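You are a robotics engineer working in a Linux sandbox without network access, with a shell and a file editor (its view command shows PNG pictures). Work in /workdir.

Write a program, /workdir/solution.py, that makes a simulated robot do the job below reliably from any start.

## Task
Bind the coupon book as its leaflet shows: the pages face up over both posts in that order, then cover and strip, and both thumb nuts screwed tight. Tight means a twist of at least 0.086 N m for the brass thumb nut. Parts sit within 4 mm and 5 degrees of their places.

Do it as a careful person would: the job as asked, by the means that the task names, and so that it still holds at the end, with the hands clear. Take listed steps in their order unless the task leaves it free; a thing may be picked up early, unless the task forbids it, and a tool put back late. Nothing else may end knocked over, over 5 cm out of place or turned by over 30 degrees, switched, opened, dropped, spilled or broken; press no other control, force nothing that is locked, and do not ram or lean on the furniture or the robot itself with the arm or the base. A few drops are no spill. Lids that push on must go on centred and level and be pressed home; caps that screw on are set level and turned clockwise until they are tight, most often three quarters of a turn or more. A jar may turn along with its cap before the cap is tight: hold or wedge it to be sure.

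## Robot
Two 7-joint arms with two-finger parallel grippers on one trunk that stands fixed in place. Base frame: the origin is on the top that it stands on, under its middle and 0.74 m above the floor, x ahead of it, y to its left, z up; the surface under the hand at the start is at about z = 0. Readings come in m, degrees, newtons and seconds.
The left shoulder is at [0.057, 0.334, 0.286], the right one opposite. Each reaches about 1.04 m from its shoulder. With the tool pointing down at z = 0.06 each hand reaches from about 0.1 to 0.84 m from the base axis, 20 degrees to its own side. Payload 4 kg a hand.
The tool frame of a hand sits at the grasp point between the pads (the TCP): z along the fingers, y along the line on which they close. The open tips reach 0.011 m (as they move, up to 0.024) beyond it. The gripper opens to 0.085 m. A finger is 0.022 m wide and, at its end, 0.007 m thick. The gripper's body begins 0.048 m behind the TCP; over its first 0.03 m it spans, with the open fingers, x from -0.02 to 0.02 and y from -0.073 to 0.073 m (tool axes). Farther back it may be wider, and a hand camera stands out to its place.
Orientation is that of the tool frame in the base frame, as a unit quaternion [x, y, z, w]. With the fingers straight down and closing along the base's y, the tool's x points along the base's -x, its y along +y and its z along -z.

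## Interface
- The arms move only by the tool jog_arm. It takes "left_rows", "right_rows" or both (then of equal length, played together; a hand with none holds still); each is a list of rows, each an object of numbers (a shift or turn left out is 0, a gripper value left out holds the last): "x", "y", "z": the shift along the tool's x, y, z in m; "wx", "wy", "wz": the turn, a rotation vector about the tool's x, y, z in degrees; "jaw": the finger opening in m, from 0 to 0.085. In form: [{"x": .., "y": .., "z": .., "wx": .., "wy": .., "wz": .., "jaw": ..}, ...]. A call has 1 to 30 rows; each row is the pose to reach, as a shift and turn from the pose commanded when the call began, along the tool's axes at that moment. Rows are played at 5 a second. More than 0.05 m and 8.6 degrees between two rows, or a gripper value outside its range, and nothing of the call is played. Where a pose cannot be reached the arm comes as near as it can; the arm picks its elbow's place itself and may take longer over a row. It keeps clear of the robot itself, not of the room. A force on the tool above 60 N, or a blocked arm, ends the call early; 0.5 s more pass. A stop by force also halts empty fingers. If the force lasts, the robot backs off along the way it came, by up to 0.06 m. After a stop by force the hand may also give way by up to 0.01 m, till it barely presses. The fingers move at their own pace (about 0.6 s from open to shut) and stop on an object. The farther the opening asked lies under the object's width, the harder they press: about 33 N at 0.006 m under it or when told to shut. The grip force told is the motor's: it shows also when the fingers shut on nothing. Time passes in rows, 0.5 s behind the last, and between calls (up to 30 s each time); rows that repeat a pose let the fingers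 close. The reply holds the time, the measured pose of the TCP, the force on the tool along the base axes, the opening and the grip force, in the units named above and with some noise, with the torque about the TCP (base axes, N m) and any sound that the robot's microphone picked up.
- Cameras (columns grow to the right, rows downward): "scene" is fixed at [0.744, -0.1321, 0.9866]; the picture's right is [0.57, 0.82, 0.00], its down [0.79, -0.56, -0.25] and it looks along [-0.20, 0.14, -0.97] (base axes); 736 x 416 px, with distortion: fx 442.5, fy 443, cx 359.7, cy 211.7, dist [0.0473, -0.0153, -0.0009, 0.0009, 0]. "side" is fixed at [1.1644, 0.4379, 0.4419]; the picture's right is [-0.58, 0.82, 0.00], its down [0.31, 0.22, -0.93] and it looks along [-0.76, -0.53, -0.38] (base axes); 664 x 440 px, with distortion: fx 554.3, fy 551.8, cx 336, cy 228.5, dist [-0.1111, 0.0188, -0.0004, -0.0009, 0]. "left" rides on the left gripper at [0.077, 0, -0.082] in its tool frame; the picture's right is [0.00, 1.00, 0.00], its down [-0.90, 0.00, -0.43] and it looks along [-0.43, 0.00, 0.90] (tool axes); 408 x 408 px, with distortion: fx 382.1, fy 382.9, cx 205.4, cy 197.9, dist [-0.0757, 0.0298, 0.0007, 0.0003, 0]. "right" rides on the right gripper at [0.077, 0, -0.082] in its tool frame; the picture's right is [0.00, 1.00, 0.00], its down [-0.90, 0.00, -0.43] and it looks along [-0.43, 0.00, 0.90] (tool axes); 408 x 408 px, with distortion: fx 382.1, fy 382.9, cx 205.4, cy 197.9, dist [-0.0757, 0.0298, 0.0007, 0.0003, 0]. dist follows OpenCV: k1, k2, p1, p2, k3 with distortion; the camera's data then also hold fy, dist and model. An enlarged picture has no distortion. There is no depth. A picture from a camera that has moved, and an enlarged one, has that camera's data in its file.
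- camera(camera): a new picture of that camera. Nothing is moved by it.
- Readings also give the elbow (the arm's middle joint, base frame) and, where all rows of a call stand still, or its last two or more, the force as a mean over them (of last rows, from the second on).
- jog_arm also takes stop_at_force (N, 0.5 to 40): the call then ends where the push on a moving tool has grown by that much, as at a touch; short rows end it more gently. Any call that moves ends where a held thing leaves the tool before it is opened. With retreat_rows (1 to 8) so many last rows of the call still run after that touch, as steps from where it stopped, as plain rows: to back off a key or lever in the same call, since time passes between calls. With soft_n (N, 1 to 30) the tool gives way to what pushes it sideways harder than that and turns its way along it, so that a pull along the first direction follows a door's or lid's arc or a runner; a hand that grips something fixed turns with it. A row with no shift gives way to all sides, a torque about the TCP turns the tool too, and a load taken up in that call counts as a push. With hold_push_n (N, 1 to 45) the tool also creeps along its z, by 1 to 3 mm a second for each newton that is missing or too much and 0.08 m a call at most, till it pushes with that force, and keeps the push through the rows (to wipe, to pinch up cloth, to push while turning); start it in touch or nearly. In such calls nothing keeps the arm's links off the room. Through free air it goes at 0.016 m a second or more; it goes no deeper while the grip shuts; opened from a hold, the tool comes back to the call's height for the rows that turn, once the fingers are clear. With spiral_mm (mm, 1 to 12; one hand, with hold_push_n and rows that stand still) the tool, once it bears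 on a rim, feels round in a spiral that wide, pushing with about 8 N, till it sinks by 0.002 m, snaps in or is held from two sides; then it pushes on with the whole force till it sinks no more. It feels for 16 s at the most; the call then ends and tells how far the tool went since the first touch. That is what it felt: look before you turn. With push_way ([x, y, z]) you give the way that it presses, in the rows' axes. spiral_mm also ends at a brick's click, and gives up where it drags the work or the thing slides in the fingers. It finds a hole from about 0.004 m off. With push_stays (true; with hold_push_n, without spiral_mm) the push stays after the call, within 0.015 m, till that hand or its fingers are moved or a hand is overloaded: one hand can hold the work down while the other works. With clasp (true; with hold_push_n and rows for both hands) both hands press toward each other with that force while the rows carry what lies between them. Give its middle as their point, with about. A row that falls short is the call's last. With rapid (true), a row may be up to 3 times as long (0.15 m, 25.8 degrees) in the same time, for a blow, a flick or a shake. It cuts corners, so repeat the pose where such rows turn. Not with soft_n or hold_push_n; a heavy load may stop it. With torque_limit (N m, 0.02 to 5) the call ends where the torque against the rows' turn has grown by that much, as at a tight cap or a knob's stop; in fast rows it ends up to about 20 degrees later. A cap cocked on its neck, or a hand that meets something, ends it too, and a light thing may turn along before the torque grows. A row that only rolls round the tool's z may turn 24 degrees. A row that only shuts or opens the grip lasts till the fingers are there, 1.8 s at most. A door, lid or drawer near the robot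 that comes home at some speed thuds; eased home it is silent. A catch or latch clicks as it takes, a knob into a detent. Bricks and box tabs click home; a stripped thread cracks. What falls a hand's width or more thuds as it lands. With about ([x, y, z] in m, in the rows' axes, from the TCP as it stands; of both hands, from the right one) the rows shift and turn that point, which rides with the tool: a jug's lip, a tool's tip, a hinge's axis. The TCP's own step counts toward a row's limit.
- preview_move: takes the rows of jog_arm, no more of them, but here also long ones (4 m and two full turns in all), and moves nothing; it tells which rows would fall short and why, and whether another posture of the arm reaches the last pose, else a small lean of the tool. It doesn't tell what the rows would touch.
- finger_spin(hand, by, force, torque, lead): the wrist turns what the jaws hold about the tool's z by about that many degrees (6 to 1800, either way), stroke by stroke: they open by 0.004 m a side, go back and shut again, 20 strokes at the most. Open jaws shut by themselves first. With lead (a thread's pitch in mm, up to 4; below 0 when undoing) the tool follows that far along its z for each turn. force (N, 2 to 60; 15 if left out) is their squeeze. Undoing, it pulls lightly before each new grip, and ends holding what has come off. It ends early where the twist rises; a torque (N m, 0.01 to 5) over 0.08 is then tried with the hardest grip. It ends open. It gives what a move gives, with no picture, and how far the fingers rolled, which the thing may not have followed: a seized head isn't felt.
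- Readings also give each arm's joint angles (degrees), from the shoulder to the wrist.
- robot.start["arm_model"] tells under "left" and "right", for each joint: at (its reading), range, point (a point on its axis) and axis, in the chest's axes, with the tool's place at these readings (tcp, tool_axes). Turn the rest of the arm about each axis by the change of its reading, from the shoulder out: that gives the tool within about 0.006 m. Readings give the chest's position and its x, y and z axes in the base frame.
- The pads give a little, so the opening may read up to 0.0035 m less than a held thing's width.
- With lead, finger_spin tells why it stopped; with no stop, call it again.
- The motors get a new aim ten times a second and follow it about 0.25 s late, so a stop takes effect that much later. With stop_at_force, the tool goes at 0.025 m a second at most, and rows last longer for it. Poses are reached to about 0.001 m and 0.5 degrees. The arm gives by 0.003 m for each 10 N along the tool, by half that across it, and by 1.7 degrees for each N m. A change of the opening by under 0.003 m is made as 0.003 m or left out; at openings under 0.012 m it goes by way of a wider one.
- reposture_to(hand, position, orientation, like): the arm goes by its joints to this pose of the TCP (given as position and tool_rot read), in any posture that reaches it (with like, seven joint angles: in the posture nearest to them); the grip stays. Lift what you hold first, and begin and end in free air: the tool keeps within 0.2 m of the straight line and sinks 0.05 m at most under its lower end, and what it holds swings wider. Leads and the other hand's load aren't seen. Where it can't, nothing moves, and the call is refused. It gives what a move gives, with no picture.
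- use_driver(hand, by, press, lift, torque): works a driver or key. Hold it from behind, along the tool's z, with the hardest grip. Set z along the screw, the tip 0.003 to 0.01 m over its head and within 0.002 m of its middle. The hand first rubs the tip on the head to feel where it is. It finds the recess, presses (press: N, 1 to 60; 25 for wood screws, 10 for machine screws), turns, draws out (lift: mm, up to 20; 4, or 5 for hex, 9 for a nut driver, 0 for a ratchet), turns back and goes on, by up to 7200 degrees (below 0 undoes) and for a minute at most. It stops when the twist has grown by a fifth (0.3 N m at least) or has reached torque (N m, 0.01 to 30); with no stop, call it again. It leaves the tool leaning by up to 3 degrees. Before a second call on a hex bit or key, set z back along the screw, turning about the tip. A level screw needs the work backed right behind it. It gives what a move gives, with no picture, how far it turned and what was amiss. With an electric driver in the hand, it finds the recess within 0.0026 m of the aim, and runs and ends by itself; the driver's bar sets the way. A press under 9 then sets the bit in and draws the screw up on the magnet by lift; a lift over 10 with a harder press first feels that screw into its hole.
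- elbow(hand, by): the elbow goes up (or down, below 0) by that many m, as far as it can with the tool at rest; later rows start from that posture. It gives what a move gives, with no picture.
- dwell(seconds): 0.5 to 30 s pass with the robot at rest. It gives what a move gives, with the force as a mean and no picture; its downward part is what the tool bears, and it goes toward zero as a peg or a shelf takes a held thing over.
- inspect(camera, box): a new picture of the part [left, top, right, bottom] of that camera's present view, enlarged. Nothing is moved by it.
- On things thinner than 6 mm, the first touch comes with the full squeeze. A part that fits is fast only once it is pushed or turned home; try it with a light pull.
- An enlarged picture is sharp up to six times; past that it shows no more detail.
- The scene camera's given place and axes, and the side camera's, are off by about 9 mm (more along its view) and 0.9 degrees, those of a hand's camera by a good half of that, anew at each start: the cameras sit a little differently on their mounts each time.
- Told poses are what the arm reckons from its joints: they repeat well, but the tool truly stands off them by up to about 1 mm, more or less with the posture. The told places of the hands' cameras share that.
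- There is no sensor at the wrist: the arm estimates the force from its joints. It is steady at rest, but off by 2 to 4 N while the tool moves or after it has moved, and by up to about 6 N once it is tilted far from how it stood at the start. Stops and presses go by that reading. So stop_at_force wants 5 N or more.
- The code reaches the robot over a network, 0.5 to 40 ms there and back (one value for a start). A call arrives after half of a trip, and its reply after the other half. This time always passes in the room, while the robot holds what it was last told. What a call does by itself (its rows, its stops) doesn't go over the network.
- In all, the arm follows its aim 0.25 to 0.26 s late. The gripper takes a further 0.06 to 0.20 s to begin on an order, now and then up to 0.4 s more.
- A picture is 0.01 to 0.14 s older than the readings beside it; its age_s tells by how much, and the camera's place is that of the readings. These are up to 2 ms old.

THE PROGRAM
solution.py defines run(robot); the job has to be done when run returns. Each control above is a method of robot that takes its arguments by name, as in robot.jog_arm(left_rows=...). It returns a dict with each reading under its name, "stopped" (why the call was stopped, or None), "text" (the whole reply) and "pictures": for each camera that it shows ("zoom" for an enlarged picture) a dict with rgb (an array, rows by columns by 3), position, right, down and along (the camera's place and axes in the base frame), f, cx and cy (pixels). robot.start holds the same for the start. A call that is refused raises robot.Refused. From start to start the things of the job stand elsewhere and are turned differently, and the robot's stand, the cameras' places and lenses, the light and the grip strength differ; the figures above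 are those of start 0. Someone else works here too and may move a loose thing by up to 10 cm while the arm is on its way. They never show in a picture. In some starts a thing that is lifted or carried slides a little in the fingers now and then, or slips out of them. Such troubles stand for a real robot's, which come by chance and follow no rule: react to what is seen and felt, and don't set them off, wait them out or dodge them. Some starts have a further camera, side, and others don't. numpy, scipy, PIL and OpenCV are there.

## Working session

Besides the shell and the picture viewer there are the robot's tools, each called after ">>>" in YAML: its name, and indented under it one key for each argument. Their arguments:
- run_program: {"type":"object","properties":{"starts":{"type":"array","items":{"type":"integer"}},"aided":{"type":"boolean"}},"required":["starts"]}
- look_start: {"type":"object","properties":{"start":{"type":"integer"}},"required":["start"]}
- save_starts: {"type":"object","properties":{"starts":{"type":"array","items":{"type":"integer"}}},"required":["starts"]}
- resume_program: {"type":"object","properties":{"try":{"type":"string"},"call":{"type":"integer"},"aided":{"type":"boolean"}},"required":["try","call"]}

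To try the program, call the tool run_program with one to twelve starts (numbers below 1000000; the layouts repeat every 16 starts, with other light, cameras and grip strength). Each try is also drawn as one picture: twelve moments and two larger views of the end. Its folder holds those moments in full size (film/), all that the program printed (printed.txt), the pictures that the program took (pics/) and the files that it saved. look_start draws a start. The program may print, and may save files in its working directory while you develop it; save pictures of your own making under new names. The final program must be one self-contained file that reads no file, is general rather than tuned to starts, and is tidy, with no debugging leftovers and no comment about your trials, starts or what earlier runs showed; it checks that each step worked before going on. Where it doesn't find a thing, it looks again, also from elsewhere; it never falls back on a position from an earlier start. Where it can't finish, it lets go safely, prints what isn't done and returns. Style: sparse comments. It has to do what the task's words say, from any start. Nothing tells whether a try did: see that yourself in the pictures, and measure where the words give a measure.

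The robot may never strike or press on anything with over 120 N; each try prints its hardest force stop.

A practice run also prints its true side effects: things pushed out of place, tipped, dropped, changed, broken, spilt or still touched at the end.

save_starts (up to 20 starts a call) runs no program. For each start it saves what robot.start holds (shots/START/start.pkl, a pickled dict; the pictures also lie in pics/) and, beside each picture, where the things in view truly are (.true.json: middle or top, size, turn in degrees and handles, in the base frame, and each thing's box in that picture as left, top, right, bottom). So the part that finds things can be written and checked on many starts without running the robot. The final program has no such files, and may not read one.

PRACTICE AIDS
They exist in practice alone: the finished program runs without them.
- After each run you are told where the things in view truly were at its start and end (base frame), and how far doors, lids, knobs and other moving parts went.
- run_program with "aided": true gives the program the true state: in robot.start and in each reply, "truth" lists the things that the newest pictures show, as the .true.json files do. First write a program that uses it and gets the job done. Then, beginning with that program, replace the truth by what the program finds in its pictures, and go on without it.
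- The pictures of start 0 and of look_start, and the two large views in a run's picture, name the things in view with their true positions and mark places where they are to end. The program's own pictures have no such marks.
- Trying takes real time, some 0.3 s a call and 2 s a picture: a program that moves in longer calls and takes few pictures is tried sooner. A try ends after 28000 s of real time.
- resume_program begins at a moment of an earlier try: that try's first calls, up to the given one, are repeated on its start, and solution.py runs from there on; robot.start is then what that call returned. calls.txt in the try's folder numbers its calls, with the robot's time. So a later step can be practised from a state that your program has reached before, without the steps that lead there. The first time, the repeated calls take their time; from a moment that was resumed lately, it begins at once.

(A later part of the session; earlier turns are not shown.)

```bash
cd /workdir && ls dev && wc -l dev/p*.py && cat dev/p1_vision.py
```

```text
base0.py
build.sh
load.py
mounts.pkl
p1_vision.py
p2_hand.py
p3_task.py
p9_dev.py
stats.py
sum.sh
t_hand.py
t_scene.py
t_small_scene.py
tile.py
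x1.py
x_resume.py
  434 dev/p1_vision.py
  175 dev/p2_hand.py
  758 dev/p3_task.py
   12 dev/p9_dev.py
 1379 total
"""Bind the coupon book: pages, cover and strip over the two posts, then both thumb nuts."""
import itertools

import cv2
import numpy as np
from scipy.optimize import least_squares
from scipy.spatial.transform import Rotation

MM = 0.001
BOARD_TOP, JIG_TOP, BATTEN_TOP = 9 * MM, 13 * MM, 18 * MM
WIDTH, HOLE_Y, HOLE_X = 56 * MM, 19 * MM, 60 * MM
POST_HEIGHT, POST_RADIUS, POST_TAPER, POST_FLAT = 36 * MM, 2.5 * MM, 1.2 * MM, 1.5 * MM
NUT_RADIUS, NUT_HEIGHT, NUT_BODY = 7.5 * MM, 12 * MM, 11.4 * MM


# ---------------------------------------------------------------- poses

def shift(x=0.0, y=0.0, z=0.0):
    T = np.eye(4)
    T[:3, 3] = x, y, z
    return T


def turn(axis, degrees):
    T = np.eye(4)
    T[:3, :3] = Rotation.from_euler(axis, degrees, degrees=True).as_matrix()
    return T


def twist(v):
    T = shift(*v[:3])
    T[:3, :3] = cv2.Rodrigues(np.asarray(v[3:], float))[0]
    return T


def untwist(T):
    return np.r_[T[:3, 3], Rotation.from_matrix(T[:3, :3]).as_rotvec()]


def inverse(T):
    return np.linalg.inv(T)


def apply(T, points):
    return np.asarray(points, float) @ T[:3, :3].T + T[:3, 3]


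def level(xy, z, yaw):
    return shift(xy[0], xy[1], z) @ turn('z', yaw)


def heading(T, axis=0):
    return np.degrees(np.arctan2(T[1, axis], T[0, axis]))


def lean(T):
    return np.degrees(np.arccos(np.clip(T[2, 2], -1, 1)))


def wrap(degrees):
    return (degrees + 180) % 360 - 180


def apart(a, b):
    return float(np.hypot(a[0] - b[0], a[1] - b[1]))


def ramp(x, low, high):
    return np.clip((x - low) / (high - low), 0, 1)


# ---------------------------------------------------------------- parts

def circle(x, y, radius, count):
    t = np.arange(count) * 2 * np.pi / count
    return np.c_[x + radius * np.cos(t), y + radius * np.sin(t)]


def rectangle(length, width, spacing, corner=3.5 * MM):
    """Points along the straight sides, with their outward normals."""
    points, normals = [], []
    for normal, half, side in (((1, 0), length, width), ((0, 1), width, length)):
        along = np.linspace(corner - side / 2, side / 2 - corner, int(side / spacing))
        for n in np.array(normal) * [[1], [-1]]:
            points.append(n * half / 2 + along[:, None] * n[::-1])
            normals.append(np.tile(n, (len(along), 1)))
    return np.vstack(points), np.vstack(normals).astype(float)


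def at_height(points, z):
    return np.c_[points, np.full(len(points), z)]


def heart(count=40):
    t = (np.arange(count) + 0.5) * 2 * np.pi / count
    up = 13 * np.cos(t) - 5 * np.cos(2 * t) - 2 * np.cos(3 * t) - np.cos(4 * t)
    return np.c_[11.6 + 1.05 * up, 16.8 * np.sin(t) ** 3] * MM


def outline(hull, eye, count):
    """Points and tangents of a convex body's outline, running the same way round from any side."""
    sight = eye - hull.mean(0)
    across = np.linalg.svd(sight[None])[2][1:]
    across[1] = np.cross(across[0], sight) / np.linalg.norm(sight)
    rays = hull - eye
    flat = rays @ across.T / -(rays @ sight)[:, None]
    loop = hull[cv2.convexHull(flat.astype(np.float32), returnPoints=False)[:, 0]]
    loop = np.vstack([loop, loop[:1]])
    run = np.r_[0, np.cumsum(np.linalg.norm(np.diff(loop, axis=0) @ across.T, axis=1))]
    at = np.linspace(0, run[-1], count, endpoint=False)
    points = np.column_stack([np.interp(at, run, loop[:, k]) for k in range(3)])
    return points, np.roll(points, -1, 0) - np.roll(points, 1, 0)


def tone(hsv, hue, spread, saturation):
    near = np.exp(-(wrap(hsv[..., 0] - hue) / spread) ** 4)
    return near * ramp(hsv[..., 1], 0.55 * saturation, saturation) * ramp(hsv[..., 2], 0.03, 0.1)


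class Plate:
    """A flat part with two holes. Its frame: x toward the holes' end, z out of its face."""
    signed, width = False, WIDTH

    def __init__(self, name, colour, length=140 * MM, thick=2 * MM, hole_x=HOLE_X, hole=2.9 * MM, mark=None):
        self.name, self.colour, self.mark = name, colour, mark
        self.length, self.thick = length, thick
        self.holes = np.array([[hole_x, -HOLE_Y, 0], [hole_x, HOLE_Y, 0]])
        self.rim, self.normal = rectangle(length, WIDTH, 2 * MM if length < WIDTH else 4 * MM)
        for centre in self.holes if hole else ():
            self.rim = np.vstack([self.rim, circle(*centre[:2], hole, 12)])
            self.normal = np.vstack([self.normal, -circle(0, 0, 1, 12)])
        self.outer = np.arange(len(self.rim)) < len(self.rim) - (24 if hole else 0)

    def channels(self, view):
        return view.rgb

    def edges(self, eye, pixel):
        """Points and tangents of the edges that show cleanly from the eye."""
        face = np.sign(eye[2]) * self.thick / 2
        facing = ((eye[:2] - self.rim) * self.normal).sum(1)
        wall = self.thick * facing / np.linalg.norm(eye) / pixel
        near, far = (wall < 0.5) | (wall > 3.5), (wall > 3.5) & self.outer
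        if abs(eye[2]) < 0.15 * np.linalg.norm(eye):
            near = far
        tangent = self.normal[:, ::-1] * [-1, 1]
        points = [at_height(self.rim[near], face), at_height(self.rim[far], -face)]
        tangents = [tangent[near], tangent[far]]
        if self.mark is not None:
            points.append(at_height(self.mark, face))
            tangents.append(np.roll(self.mark, -1, 0) - np.roll(self.mark, 1, 0))
        return np.vstack(points), at_height(np.vstack(tangents), 0)

    def box(self, x, y, grow=0.0):
        return (abs(x) < self.length / 2 + grow) & (abs(y) < WIDTH / 2 + grow)

    def margin(self, x, y):
        return self.box(x, y, 9 * MM) & ~self.box(x, y)


class Page(Plate):
    reach, cell, yaws, enough = 85 * MM, 2.5 * MM, range(0, 360, 6), 0.5

    def __init__(self, name, *colour):
        super().__init__(name, colour, mark=circle(17.7 * MM, 0, 18.7 * MM, 30))

    def tests(self, x, y):
        r = np.hypot(x - 17.7 * MM, y)
        body, disc = self.box(x, y) & (r > 20 * MM), (r > 12 * MM) & (r < 17.5 * MM)
        yield (0, body, 0.75), (0, disc, -0.3), (1, disc, 0.25), (0, self.margin(x, y), -0.7)

    def layers(self, hsv):
        own = tone(hsv, *self.colour)
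        return [own, 1 - ramp(hsv[..., 1], 0.15, 0.35)]


class Cover(Plate):
    reach, cell, yaws, enough = 85 * MM, 2.5 * MM, range(0, 360, 6), 0.5

    def __init__(self):
        super().__init__('cover', None, thick=3 * MM, mark=heart())

    def tests(self, x, y):
        r = np.hypot(x - 11.5 * MM, y)
        body = self.box(x, y) & (r > 20 * MM)
        yield (0, r < 11 * MM, 0.5), (0, body, -1.0), (1, body, 0.25), (2, body, 1.2), (2, self.margin(x, y), -1.2)

    def layers(self, hsv):
        pale = 1 - ramp(hsv[..., 1], 0.2, 0.4)
        return [tone(hsv, 355, 22, 0.45), pale, np.log(hsv[..., 2] * (1 - hsv[..., 1]) + 0.02).clip(-1.0, 0) * 0.6]


class Back(Plate):
    reach, cell, yaws, enough = 85 * MM, 2.5 * MM, range(0, 180, 6), 0.5

    def __init__(self):
        super().__init__('back', (36, 12, 0.45), thick=3 * MM, hole=0)
        # The corners lie in the jig's blocks.
        free = (abs(self.rim[:, 0]) < 50 * MM) | (abs(self.rim[:, 1]) < 12 * MM)
        self.rim, self.normal = self.rim[free], self.normal[free]

    def edges(self, eye, pixel):
        return at_height(self.rim, self.thick / 2), at_height(self.normal[:, ::-1] * [-1, 1], 0)

    def tests(self, x, y):
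        yield (0, self.box(x, y), 0.6), (0, (abs(x) < 36 * MM) & (abs(y) < 18 * MM), 0.4), (0, self.margin(x, y), -0.8)

    def layers(self, hsv):
        return [tone(hsv, *self.colour)]


class Posts(Back):
    """The back's posts, as far as they stand out of a stack of this thickness."""

    def __init__(self, stack=0.0, which=(0, 1)):
        super().__init__()
        self.bare, top = stack < MM, POST_HEIGHT - self.thick / 2
        self.tips = self.holes[list(which)] + [0, 0, top]
        profile = ((POST_RADIUS, self.thick / 2 + stack), (POST_RADIUS, top - POST_TAPER), (POST_FLAT, top))
        self.hulls = [np.vstack([at_height(circle(x, y, r, 24), z) for r, z in profile]) for x, y, _ in self.tips]

    def edges(self, eye, pixel):
        pairs = [outline(hull, eye, 40) for hull in self.hulls]
        pairs += [(hull[-24::2], np.roll(hull[-24::2], -1, 0) - np.roll(hull[-24::2], 1, 0)) for hull in self.hulls]
        pairs += [super().edges(eye, pixel)] * self.bare
        return np.vstack([points for points, _ in pairs]), np.vstack([tangents for _, tangents in pairs])


class Strip(Plate):
    reach, cell, yaws, enough = 38 * MM, 1.25 * MM, range(0, 180, 10), 0.3

    def __init__(self):
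        super().__init__('strip', None, length=16 * MM, thick=8 * MM, hole_x=0.0)

    def tests(self, x, y):
        body = (abs(x) < 4 * MM) & (abs(y) < 25 * MM)
        yield (0, body, 1.0), (0, (abs(x) > 10 * MM) & (abs(x) < 16 * MM) & (abs(y) < 25 * MM), -1.0)
        for end in (-y, y):
            yield (0, body, 0.5), (0, body & (end > 15 * MM), 0.5), (0, (abs(x) < 4 * MM) & (end > 32 * MM), -1.0)

    def layers(self, hsv):
        red, green, _ = np.moveaxis(cv2.cvtColor(hsv, cv2.COLOR_HSV2RGB) + 0.03, -1, 0)
        redness = np.clip(2.5 * np.log(red / green), 0, 1.3)
        return [redness * (1 - 0.3 * np.log(2 * green)).clip(0.9, 1.7)]


class Nut:
    """A knurled cap nut. Its frame: z toward the closed end."""
    name, signed, thick, width = 'nut', True, NUT_HEIGHT, 2 * NUT_RADIUS
    reach, cell, yaws, enough = 17 * MM, 1.25 * MM, [0], 0.15
    holes = np.zeros((1, 3))

    def __init__(self):
        profile = ((6.45 * MM, NUT_BODY / 2), (7.4 * MM, NUT_BODY / 2 - MM))
        self.hull = np.vstack([at_height(circle(0, 0, r, 48), end * z) for r, z in profile for end in (-1, 1)])

    def channels(self, view):
        green, blue = view.rgb[..., 1], view.rgb[..., 2]
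        return (200 * (green - blue) / (green + blue + 12))[..., None]

    def edges(self, eye, pixel):
        return outline(self.hull, eye, 48)

    def tests(self, x, y):
        r = np.hypot(x, y)
        yield (0, r < 8 * MM, 1.0), (0, (r > 11 * MM) & (r < 16 * MM), -1.0)

    def layers(self, hsv):
        yellow = hsv[..., 1] * np.exp(-(wrap(hsv[..., 0] - 45) / 26) ** 4)
        return [ramp(yellow, 0.15, 0.8) * ramp(hsv[..., 2], 0.03, 0.12)]


# Bottom to top, as the leaflet has them: name, hue, its spread, least saturation.
PAGES = [Page('purple page', 287, 42, 0.25), Page('blue page', 216, 22, 0.28), Page('teal page', 172, 24, 0.25),
         Page('green page', 108, 34, 0.27), Page('yellow page', 56, 14, 0.3), Page('orange page', 29, 13, 0.5),
         Page('red page', 359, 14, 0.5)]
COVER, BACK, STRIP, NUT = Cover(), Back(), Strip(), Nut()
SMALL = (STRIP, NUT)


# ---------------------------------------------------------------- seeing

def tip_reach(jaw):
    """How far the fingertips stand beyond the TCP at this opening."""
    return np.sqrt(0.0568 ** 2 - (jaw / 2 - 0.0053) ** 2) - 0.0319


def balanced(rgb):
    """Take out the colour cast, going by the grey things in the picture."""
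    pixels = rgb[::4, ::4].reshape(-1, 3)
    top = pixels.max(1)
    grey = pixels[(top > 70) & (top < 245) & (pixels.min(1) > 0.74 * top)]
    if len(grey) < 0.03 * len(pixels):
        return rgb
    cast = np.median(grey / grey.mean(1, keepdims=True), axis=0)
    blown = ramp(rgb.max(2, keepdims=True), 225, 252)
    return (rgb * (blown + (1 - blown) * cast.min() / cast)).astype(np.float32)


class View:
    """An undistorted picture. mount is the hand camera's correction, shared by all its views."""

    def __init__(self, picture, mount=None, tool=None, jaw=None):
        self.rgb = balanced(cv2.GaussianBlur(picture['rgb'].astype(np.float32), (0, 0), 0.7))
        self.f, self.centre = picture['f'], np.array([picture['cx'], picture['cy']])
        self.told = shift(*picture['position'])
        self.told[:3, :3] = np.column_stack([picture[k] for k in ('right', 'down', 'along')])
        self.mount = np.zeros(6) if mount is None else mount
        self.tool, self.jaw, self.cache = tool, jaw, {}

    @property
    def pose(self):
        return self.told @ twist(self.mount)

    def project(self, points):
        q = apply(inverse(self.pose), points)
        return self.centre + self.f * q[..., :2] / np.maximum(q[..., 2:], 1e-3)

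    def sample(self, image, pixels):
        pixels = pixels.astype(np.float32)
        values = cv2.remap(image, pixels[..., 0], pixels[..., 1], cv2.INTER_LINEAR, borderMode=cv2.BORDER_REPLICATE)
        return values.reshape(*pixels.shape[:2], -1)

    def framed(self, pixels, margin=0.0):
        return ((pixels >= margin) & (pixels <= np.array(self.rgb.shape[1::-1]) - 1 - margin)).all(-1)

    def behind_fingers(self, points):
        if self.tool is None:
            return np.zeros(len(points), bool)
        to_tool = inverse(self.tool)
        eye = apply(to_tool, self.pose[:3, 3])
        x, y, z = (eye + np.linspace(0.3, 1, 30)[:, None, None] * (apply(to_tool, points) - eye)).T
        return ((abs(x) < 13 * MM) & (abs(y) > self.jaw / 2 - 1.5 * MM) & (z < tip_reach(self.jaw) + 2 * MM)).any(1)

    def match(self, part, T, reach):
        """Pair the part's edge points with the strongest picture edge across each, within reach."""
        eye = apply(inverse(T), self.pose[:3, 3])
        pixel = np.linalg.norm(eye) / self.f
        points, tangents = part.edges(eye, pixel)
        world = apply(T, points)
        uv = self.project(world)
        along = self.project(apply(T, points + 0.001 * tangents)) - uv
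        normal = along[:, ::-1] * [1, -1] / (np.linalg.norm(along, axis=1, keepdims=True) + 1e-12)
        keep = self.framed(uv, 4) & ~self.behind_fingers(world)
        if keep.sum() < 8:
            return None
        points, uv, normal = points[keep], uv[keep], normal[keep]
        if part.name not in self.cache:
            self.cache[part.name] = np.ascontiguousarray(part.channels(self))
        span = max(2, round(reach / pixel))
        steps = np.arange(-span - 2, span + 2.1, 0.5)
        line = uv[:, None] + steps[:, None] * normal[:, None]
        side = normal[:, None, ::-1] * [1, -1]
        profile = sum(self.sample(self.cache[part.name], line + k * side) for k in (-1.5, 0, 1.5)) / 3
        change = profile[:, 4:] - profile[:, :-4]
        slope = -change[..., 0] if part.signed else np.linalg.norm(change, axis=2)
        steps, mid = steps[3:-3], slope[:, 1:-1]
        peak = (mid >= slope[:, :-2]) & (mid > slope[:, 2:]) & (mid > 0)
        worth = np.where(peak, np.sqrt(abs(mid)) * np.exp(-0.5 * (steps / span) ** 2), 0)
        rows, best = np.arange(len(uv)), worth.argmax(1)
        a, b, c = (slope[rows, best + k] for k in range(3))
        offset = steps[best] + 0.25 * np.clip((a - c) / np.minimum(a - 2 * b + c, -1e-6), -1, 1)
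        weight = np.where(peak[rows, best], ramp(b, 5, 22), 0)
        return points, uv + offset[:, None] * normal, normal * pixel, weight

    def spot(self, part, centre, span, z, allowed=None, count=1, cell=None):
        """Best colour matches of the part, lying level at height z: a list of (score, pose).

        The score is that of the part's weakest test; a test weighs the means of (layer, region, weight).
        """
        cell = cell or part.cell
        half = int((span + part.reach) / cell)
        x, y = np.meshgrid(*[np.arange(-half, half + 1) * cell] * 2)
        ground = np.stack([x + centre[0], y + centre[1], np.full_like(x, z)], -1)
        pixels = self.project(ground)
        hsv = cv2.cvtColor(self.sample(self.rgb, pixels) / 255, cv2.COLOR_RGB2HSV)
        layers = [layer.astype(np.float32) for layer in part.layers(hsv)]
        size = int(part.reach / cell)
        kx, ky = np.meshgrid(*[np.arange(-size, size + 1) * cell] * 2)
        score, yaws = np.full(x.shape, -9.0), np.zeros(x.shape)
        for yaw in part.yaws:
            c, s = np.cos(np.radians(yaw)), np.sin(np.radians(yaw))
            total = np.inf
            for test in part.tests(c * kx + s * ky, c * ky - s * kx):
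                kernels = {}
                for layer, region, weight in test:
                    kernels[layer] = kernels.get(layer, 0) + weight * region / region.sum()
                total = np.minimum(total, sum(cv2.filter2D(layers[k], -1, kernels[k]) for k in kernels))
            yaws[total > score] = yaw
            score = np.maximum(score, total)
        score[(np.maximum(abs(x), abs(y)) > span) | ~self.framed(pixels)] = -9
        if allowed is not None:
            score[~allowed(ground)] = -9
        found = []
        for _ in range(count):
            at = np.unravel_index(score.argmax(), score.shape)
            if score[at] > part.enough:
                found.append((score[at], level(ground[at], z, yaws[at])))
            score[np.hypot(x - x[at], y - y[at]) < 0.8 * part.reach] = -9
        return found


def fit(part, T, views, reaches=(4, 3, 2, 1, 0.7), slack=(10, 10, 10, 6, 6, 15), calibrate=False):
    """Lay the part's edges on the pictures. Gives its pose and the share of the edges that were met.

    reaches are in mm; slack is the pose's doubt along and about the part's axes (mm, degrees).
    With calibrate, the views' common camera mount is fitted as well.
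    """
    doubt = np.array(slack) * np.repeat([MM, np.pi / 180], 3)
    x, mount = np.zeros(6), views[0].mount
    if calibrate:
        x, doubt = np.r_[x, mount], np.r_[doubt, [6 * MM] * 3, [0.012] * 3]

    def misfit(x, matches):
        if calibrate:
            mount[:] = x[6:]
        P = T @ twist(x[:6])
        return np.concatenate([((view.project(apply(P, m[0])) - m[1]) * m[2]).sum(1) for view, m in matches])

    for reach in np.array(reaches) * MM:
        matches = [(view, view.match(part, T @ twist(x[:6]), reach)) for view in views]
        matches = [pair for pair in matches if pair[1] is not None]
        if not matches:
            return T, 0.0
        weight = np.concatenate([m[3] for _, m in matches])
        error = misfit(x, matches)
        jacobian = np.column_stack([(misfit(x + step, matches) - error) / 1e-5 for step in np.eye(len(x)) * 1e-5])
        step = np.zeros(len(x))
        for scale in (0.6 * reach, 0.4 * reach, 0.25 * reach, 0.25 * reach):
            w = weight / (1 + ((error + jacobian @ step) / scale) ** 2) ** 2 / (2 * scale) ** 2
            step = -np.linalg.solve(jacobian.T @ (w[:, None] * jacobian) + np.diag(doubt ** -2.0),
                                    jacobian.T @ (w * error) + x / doubt ** 2)
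        x = x + step
        error = misfit(x, matches)
    return T @ twist(x[:6]), float(np.mean(weight * np.exp(-(error / (0.4 * MM)) ** 2)))
```

```bash
cd /workdir && cat dev/p2_hand.py dev/p9_dev.py dev/build.sh dev/sum.sh dev/x1.py
```

```text
# ---------------------------------------------------------------- moving

FLIP = turn('x', 180)
HIGH = 0.36


def upright(xy, z, yaw):
    """The tool pointing down, its camera standing out toward yaw."""
    return level(xy, z, yaw) @ FLIP


def raised(T, dz):
    return shift(z=dz) @ T


def fingertips(T, jaw):
    """The corners of both fingertips."""
    return apply(T, [[x, side * (jaw / 2 + y), tip_reach(jaw)] for x in (-11 * MM, 0, 11 * MM)
                     for y in (0, 7 * MM) for side in (-1, 1)])


class Hand:
    def __init__(self, robot, name):
        self.robot, self.name, self.side = robot, name, 1 if name == 'left' else -1
        self.shoulder = np.array([0.057, 0.334 * self.side])
        self.rest = upright((0.36, 0.47 * self.side), HIGH + 0.02, 180 + 20 * self.side)
        self.lens = robot.start['pictures'][name]
        self.mount, self.book, self.parked, self.misses = np.zeros(6), None, False, 0
        self.read(robot.start)
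        self.aim = self.pose

    def read(self, reply):
        self.reply = reply
        self.pose = shift(*reply[self.name + '_position'])
        self.pose[:3, :3] = Rotation.from_quat(reply[self.name + '_tool_rot']).as_matrix()
        self.jaw, self.squeeze = reply[self.name + '_grip_width'], reply[self.name + '_gripper_force']
        return reply

    def call(self, control, **arguments):
        """A control that leaves the tool where it pleases."""
        reply = self.read(getattr(self.robot, control)(hand=self.name, **arguments))
        self.aim = self.pose
        return reply

    def bearing(self, T):
        return np.degrees(np.arctan2(*(T[:2, 3] - self.shoulder)[::-1]))

    def roll(self, T):
        """The wrist's roll at this pose, counted so that it never passes the joint's end."""
        return (self.side * (self.bearing(T) + 90 - heading(T, 1)) + 150) % 360 - 150

    def strain(self, T):
        """How awkward the pose is: below 1 is easy."""
        reach = apart(T[:2, 3], self.shoulder)
        return abs(self.roll(T) - 15) / 170 + 3 * ramp(abs(self.roll(T) - 30), 150, 180) + 5 * ramp(reach, 0.68, 0.74)

    def way(self, start, goal, step):
        """Poses from start to goal, easing in and out."""
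        spin = self.bearing(goal) - self.bearing(start) - self.side * (self.roll(goal) - self.roll(start))
        if abs(wrap(spin)) < 3:
            spin = wrap(spin)
        tilt = untwist(inverse(turn('z', spin) @ start) @ goal)[3:]
        line = goal[:3, 3] - start[:3, 3]
        rows = max(np.linalg.norm(line) / step, (abs(spin) + np.degrees(np.linalg.norm(tilt))) / 8)
        sizes = np.r_[0.3, 0.7, np.ones(int(np.ceil(rows)) - 1), 0.6, 0.25] if rows > 1 else np.ones(1)
        poses = []
        for share in np.cumsum(sizes) / sizes.sum():
            T = turn('z', share * spin) @ start @ twist(np.r_[0, 0, 0, share * tilt])
            T[:3, 3] = start[:3, 3] + share * line
            poses.append(T)
        return poses

    def path(self, goals, step):
        poses = [self.aim]
        for goal in goals:
            poses += self.way(poses[-1], goal, step)
        return poses[1:]

    def rows(self, poses, jaw=None):
        rows = []
        for T in poses:
            v = untwist(inverse(self.aim) @ T)
            rows.append(dict(zip(('x', 'y', 'z', 'wx', 'wy', 'wz'), map(float, np.r_[v[:3], np.degrees(v[3:])]))))
            if jaw is not None:
                rows[-1]['jaw'] = float(jaw)
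        return rows

    def move(self, *goals, jaw=None, step=40 * MM, **options):
        """Go through the goals. False if the arm was stopped or fell short."""
        poses = self.path(goals, step)
        while poses:
            count = 1
            while count < min(30, len(poses)) and np.linalg.norm(untwist(inverse(self.aim) @ poses[count])[3:]) < 2.9:
                count += 1
            batch, poses = poses[:count], poses[count:]
            reply = self.read(self.robot.jog_arm(**{self.name + '_rows': self.rows(batch, jaw)}, **options))
            miss = untwist(inverse(self.pose) @ batch[-1])
            note('  move', self.name, batch[-1][:3, 3] * 1000, 'miss', miss[:3] * 1000, np.degrees(miss[3:]), 'F', reply[self.name + '_force'], 'jaw', self.jaw, self.squeeze, 'q', np.round(reply[self.name + '_joint angles']), reply['time_s'], reply['stopped'] or '')  # dev
            if reply['stopped'] or np.linalg.norm(miss[:3]) > 8 * MM or np.linalg.norm(miss[3:]) > 0.05:
                self.aim = self.pose
                return False
            self.aim = batch[-1]
        return True

    def folded(self):
        """Whether the wrist is bent the way that leaves it little roll."""
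        return self.reply[self.name + '_joint angles'][5] > 0

    def wound(self):
        """The wrist's roll now, with the full turns that the last joint tells of."""
        roll = self.roll(self.pose)
        return roll + 360 * round((self.reply[self.name + '_joint angles'][6] + 58 - roll) / 360)

    def unwind(self, roll):
        left = self.side * (roll - self.wound())
        while abs(left) > 5:
            part = float(np.clip(left, -140, 140))
            rows = [{'wz': float(angle)} for angle in np.linspace(0, part, int(abs(part) / 20) + 2)[1:]]
            self.read(self.robot.jog_arm(**{self.name + '_rows': rows}))
            self.aim, left = self.aim @ turn('z', part), left - part

    def reaches(self, *goals):
        poses = self.path(goals, 80 * MM)
        reply = self.robot.preview_move(**{self.name + '_rows': self.rows(poses[::-int(np.ceil(len(poses) / 30))][::-1])})
        note('  preview', reply['text'])  # dev
        return 'fall short' not in reply['text']

    def feel(self, *goals, force=6, step=3 * MM):
        """A slow move that ends at a touch. True if nothing was in the way."""
        return self.move(*goals, step=step, stop_at_force=force)

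    def wait(self, seconds=0.5):
        self.read(self.robot.dwell(seconds=seconds))

    def anchor(self):
        """Count the next move from where the tool truly is, which takes out what it fell short by."""
        self.aim = shift(*(self.pose[:3, 3] - self.aim[:3, 3])) @ self.aim

    def grip(self, jaw):
        self.read(self.robot.jog_arm(**{self.name + '_rows': [{'jaw': float(jaw)}]}))
        note('  grip', jaw, '->', self.jaw, self.squeeze, self.reply[self.name + '_force'], self.reply['stopped'] or '')  # dev

    def holds(self, width):
        return self.squeeze > 5 and width - 3.5 * MM < self.jaw < width + 3 * MM

    def lift(self, z):
        if self.aim[2, 3] < z:
            self.move(raised(self.aim, z - self.aim[2, 3]), step=25 * MM)

    def look(self, point=None, size=None, settled=False):
        """A picture from the hand, enlarged to about size around point if that is given."""
        if not settled:
            self.wait()
        height, width = self.lens['rgb'].shape[:2]
        box = [0, 0, width, height]
        if point is not None:
            camera = self.pose @ shift(0.077, 0, -0.082) @ turn('y', -25.5) @ turn('z', 90) @ twist(self.mount)
            box = zoom_box(self.lens, apply(inverse(camera), point), size)
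        picture = self.robot.inspect(camera=self.name, box=box)['pictures']['zoom']
        keep_picture(self, picture)  # dev
        return View(picture, self.mount, self.pose, self.jaw)

    def look_at(self, part, T, size=None):
        return self.look(T[:3, 3], size or part.width + 0.035) if part in SMALL else self.look()


def zoom_box(lens, point, size):
    """The picture's part that shows size around a point, which is given in the camera's frame."""
    height, width = lens['rgb'].shape[:2]
    half = min(max(lens['f'] * size / 2 / point[2], 36), height / 2)
    u = np.clip(lens['cx'] + lens['f'] * point[0] / point[2], half, width - half)
    v = np.clip(lens['cy'] + lens['f'] * point[1] / point[2], half, height - half)
    return [int(u - half), int(v - half), int(u + half), int(v + half)]


import pickle as _pk
np.set_printoptions(precision=2, suppress=True, linewidth=250)
_LOG = open('log.txt', 'w'); _N = [0]
def note(*a):
    print(*[round(float(x), 3) if isinstance(x, (float, np.floating)) else x for x in a], file=_LOG, flush=True)
def keep_picture(hand, picture):
    _N[0] += 1
    note('  picture', _N[0])
    _pk.dump(dict({k: v for k, v in picture.items() if k != 'rgb'}, hand=hand and (hand.name, hand.mount.copy(), hand.pose, hand.jaw)), open(f'v{_N[0]:03d}.pkl', 'wb'))
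    cv2.imwrite(f'v{_N[0]:03d}.png', picture['rgb'][:, :, ::-1])
#!/bin/bash
# build.sh dev [extra] | final
cd /workdir
if [ "$1" = final ]; then cat dev/p1_vision.py dev/p2_hand.py dev/p3_task.py | grep -v '# dev$' > solution.py
else cat dev/p1_vision.py dev/p2_hand.py dev/p3_task.py dev/p9_dev.py $2 > solution.py; fi
python3 -c "import ast;ast.parse(open('solution.py').read())" && wc -l solution.py
#!/bin/bash
# short view of a log
grep -v "^  move.* $\|picture\|  grip.* $\|back view\|^candidate" /workdir/runs/$1/log.txt | sed 's/array//g; s/np.float64//g; s/  */ /g; s/: the force on the tool changed.*/ force/; s/\[ /[/g; s/ \]/]/g' | cut -c1-${2:-170}

def run(robot):
    b = Binder(robot)
    for h in b.hands: b.unfold(h)
    b.find_book()
    b.bind(STRIP, [0, 1]); b.stack += STRIP.thick
    for post, dz in ((0, 1.3), (1, 3.5)):
        h, held, T = b.fetch(NUT, None, 0)
        if held is None: h, held, T = b.fetch(NUT, None, 1)
        held[2, 3] -= dz * MM
        note('THREAD', b.thread(h, NUT, held, [post]))
    b.withdraw()
```

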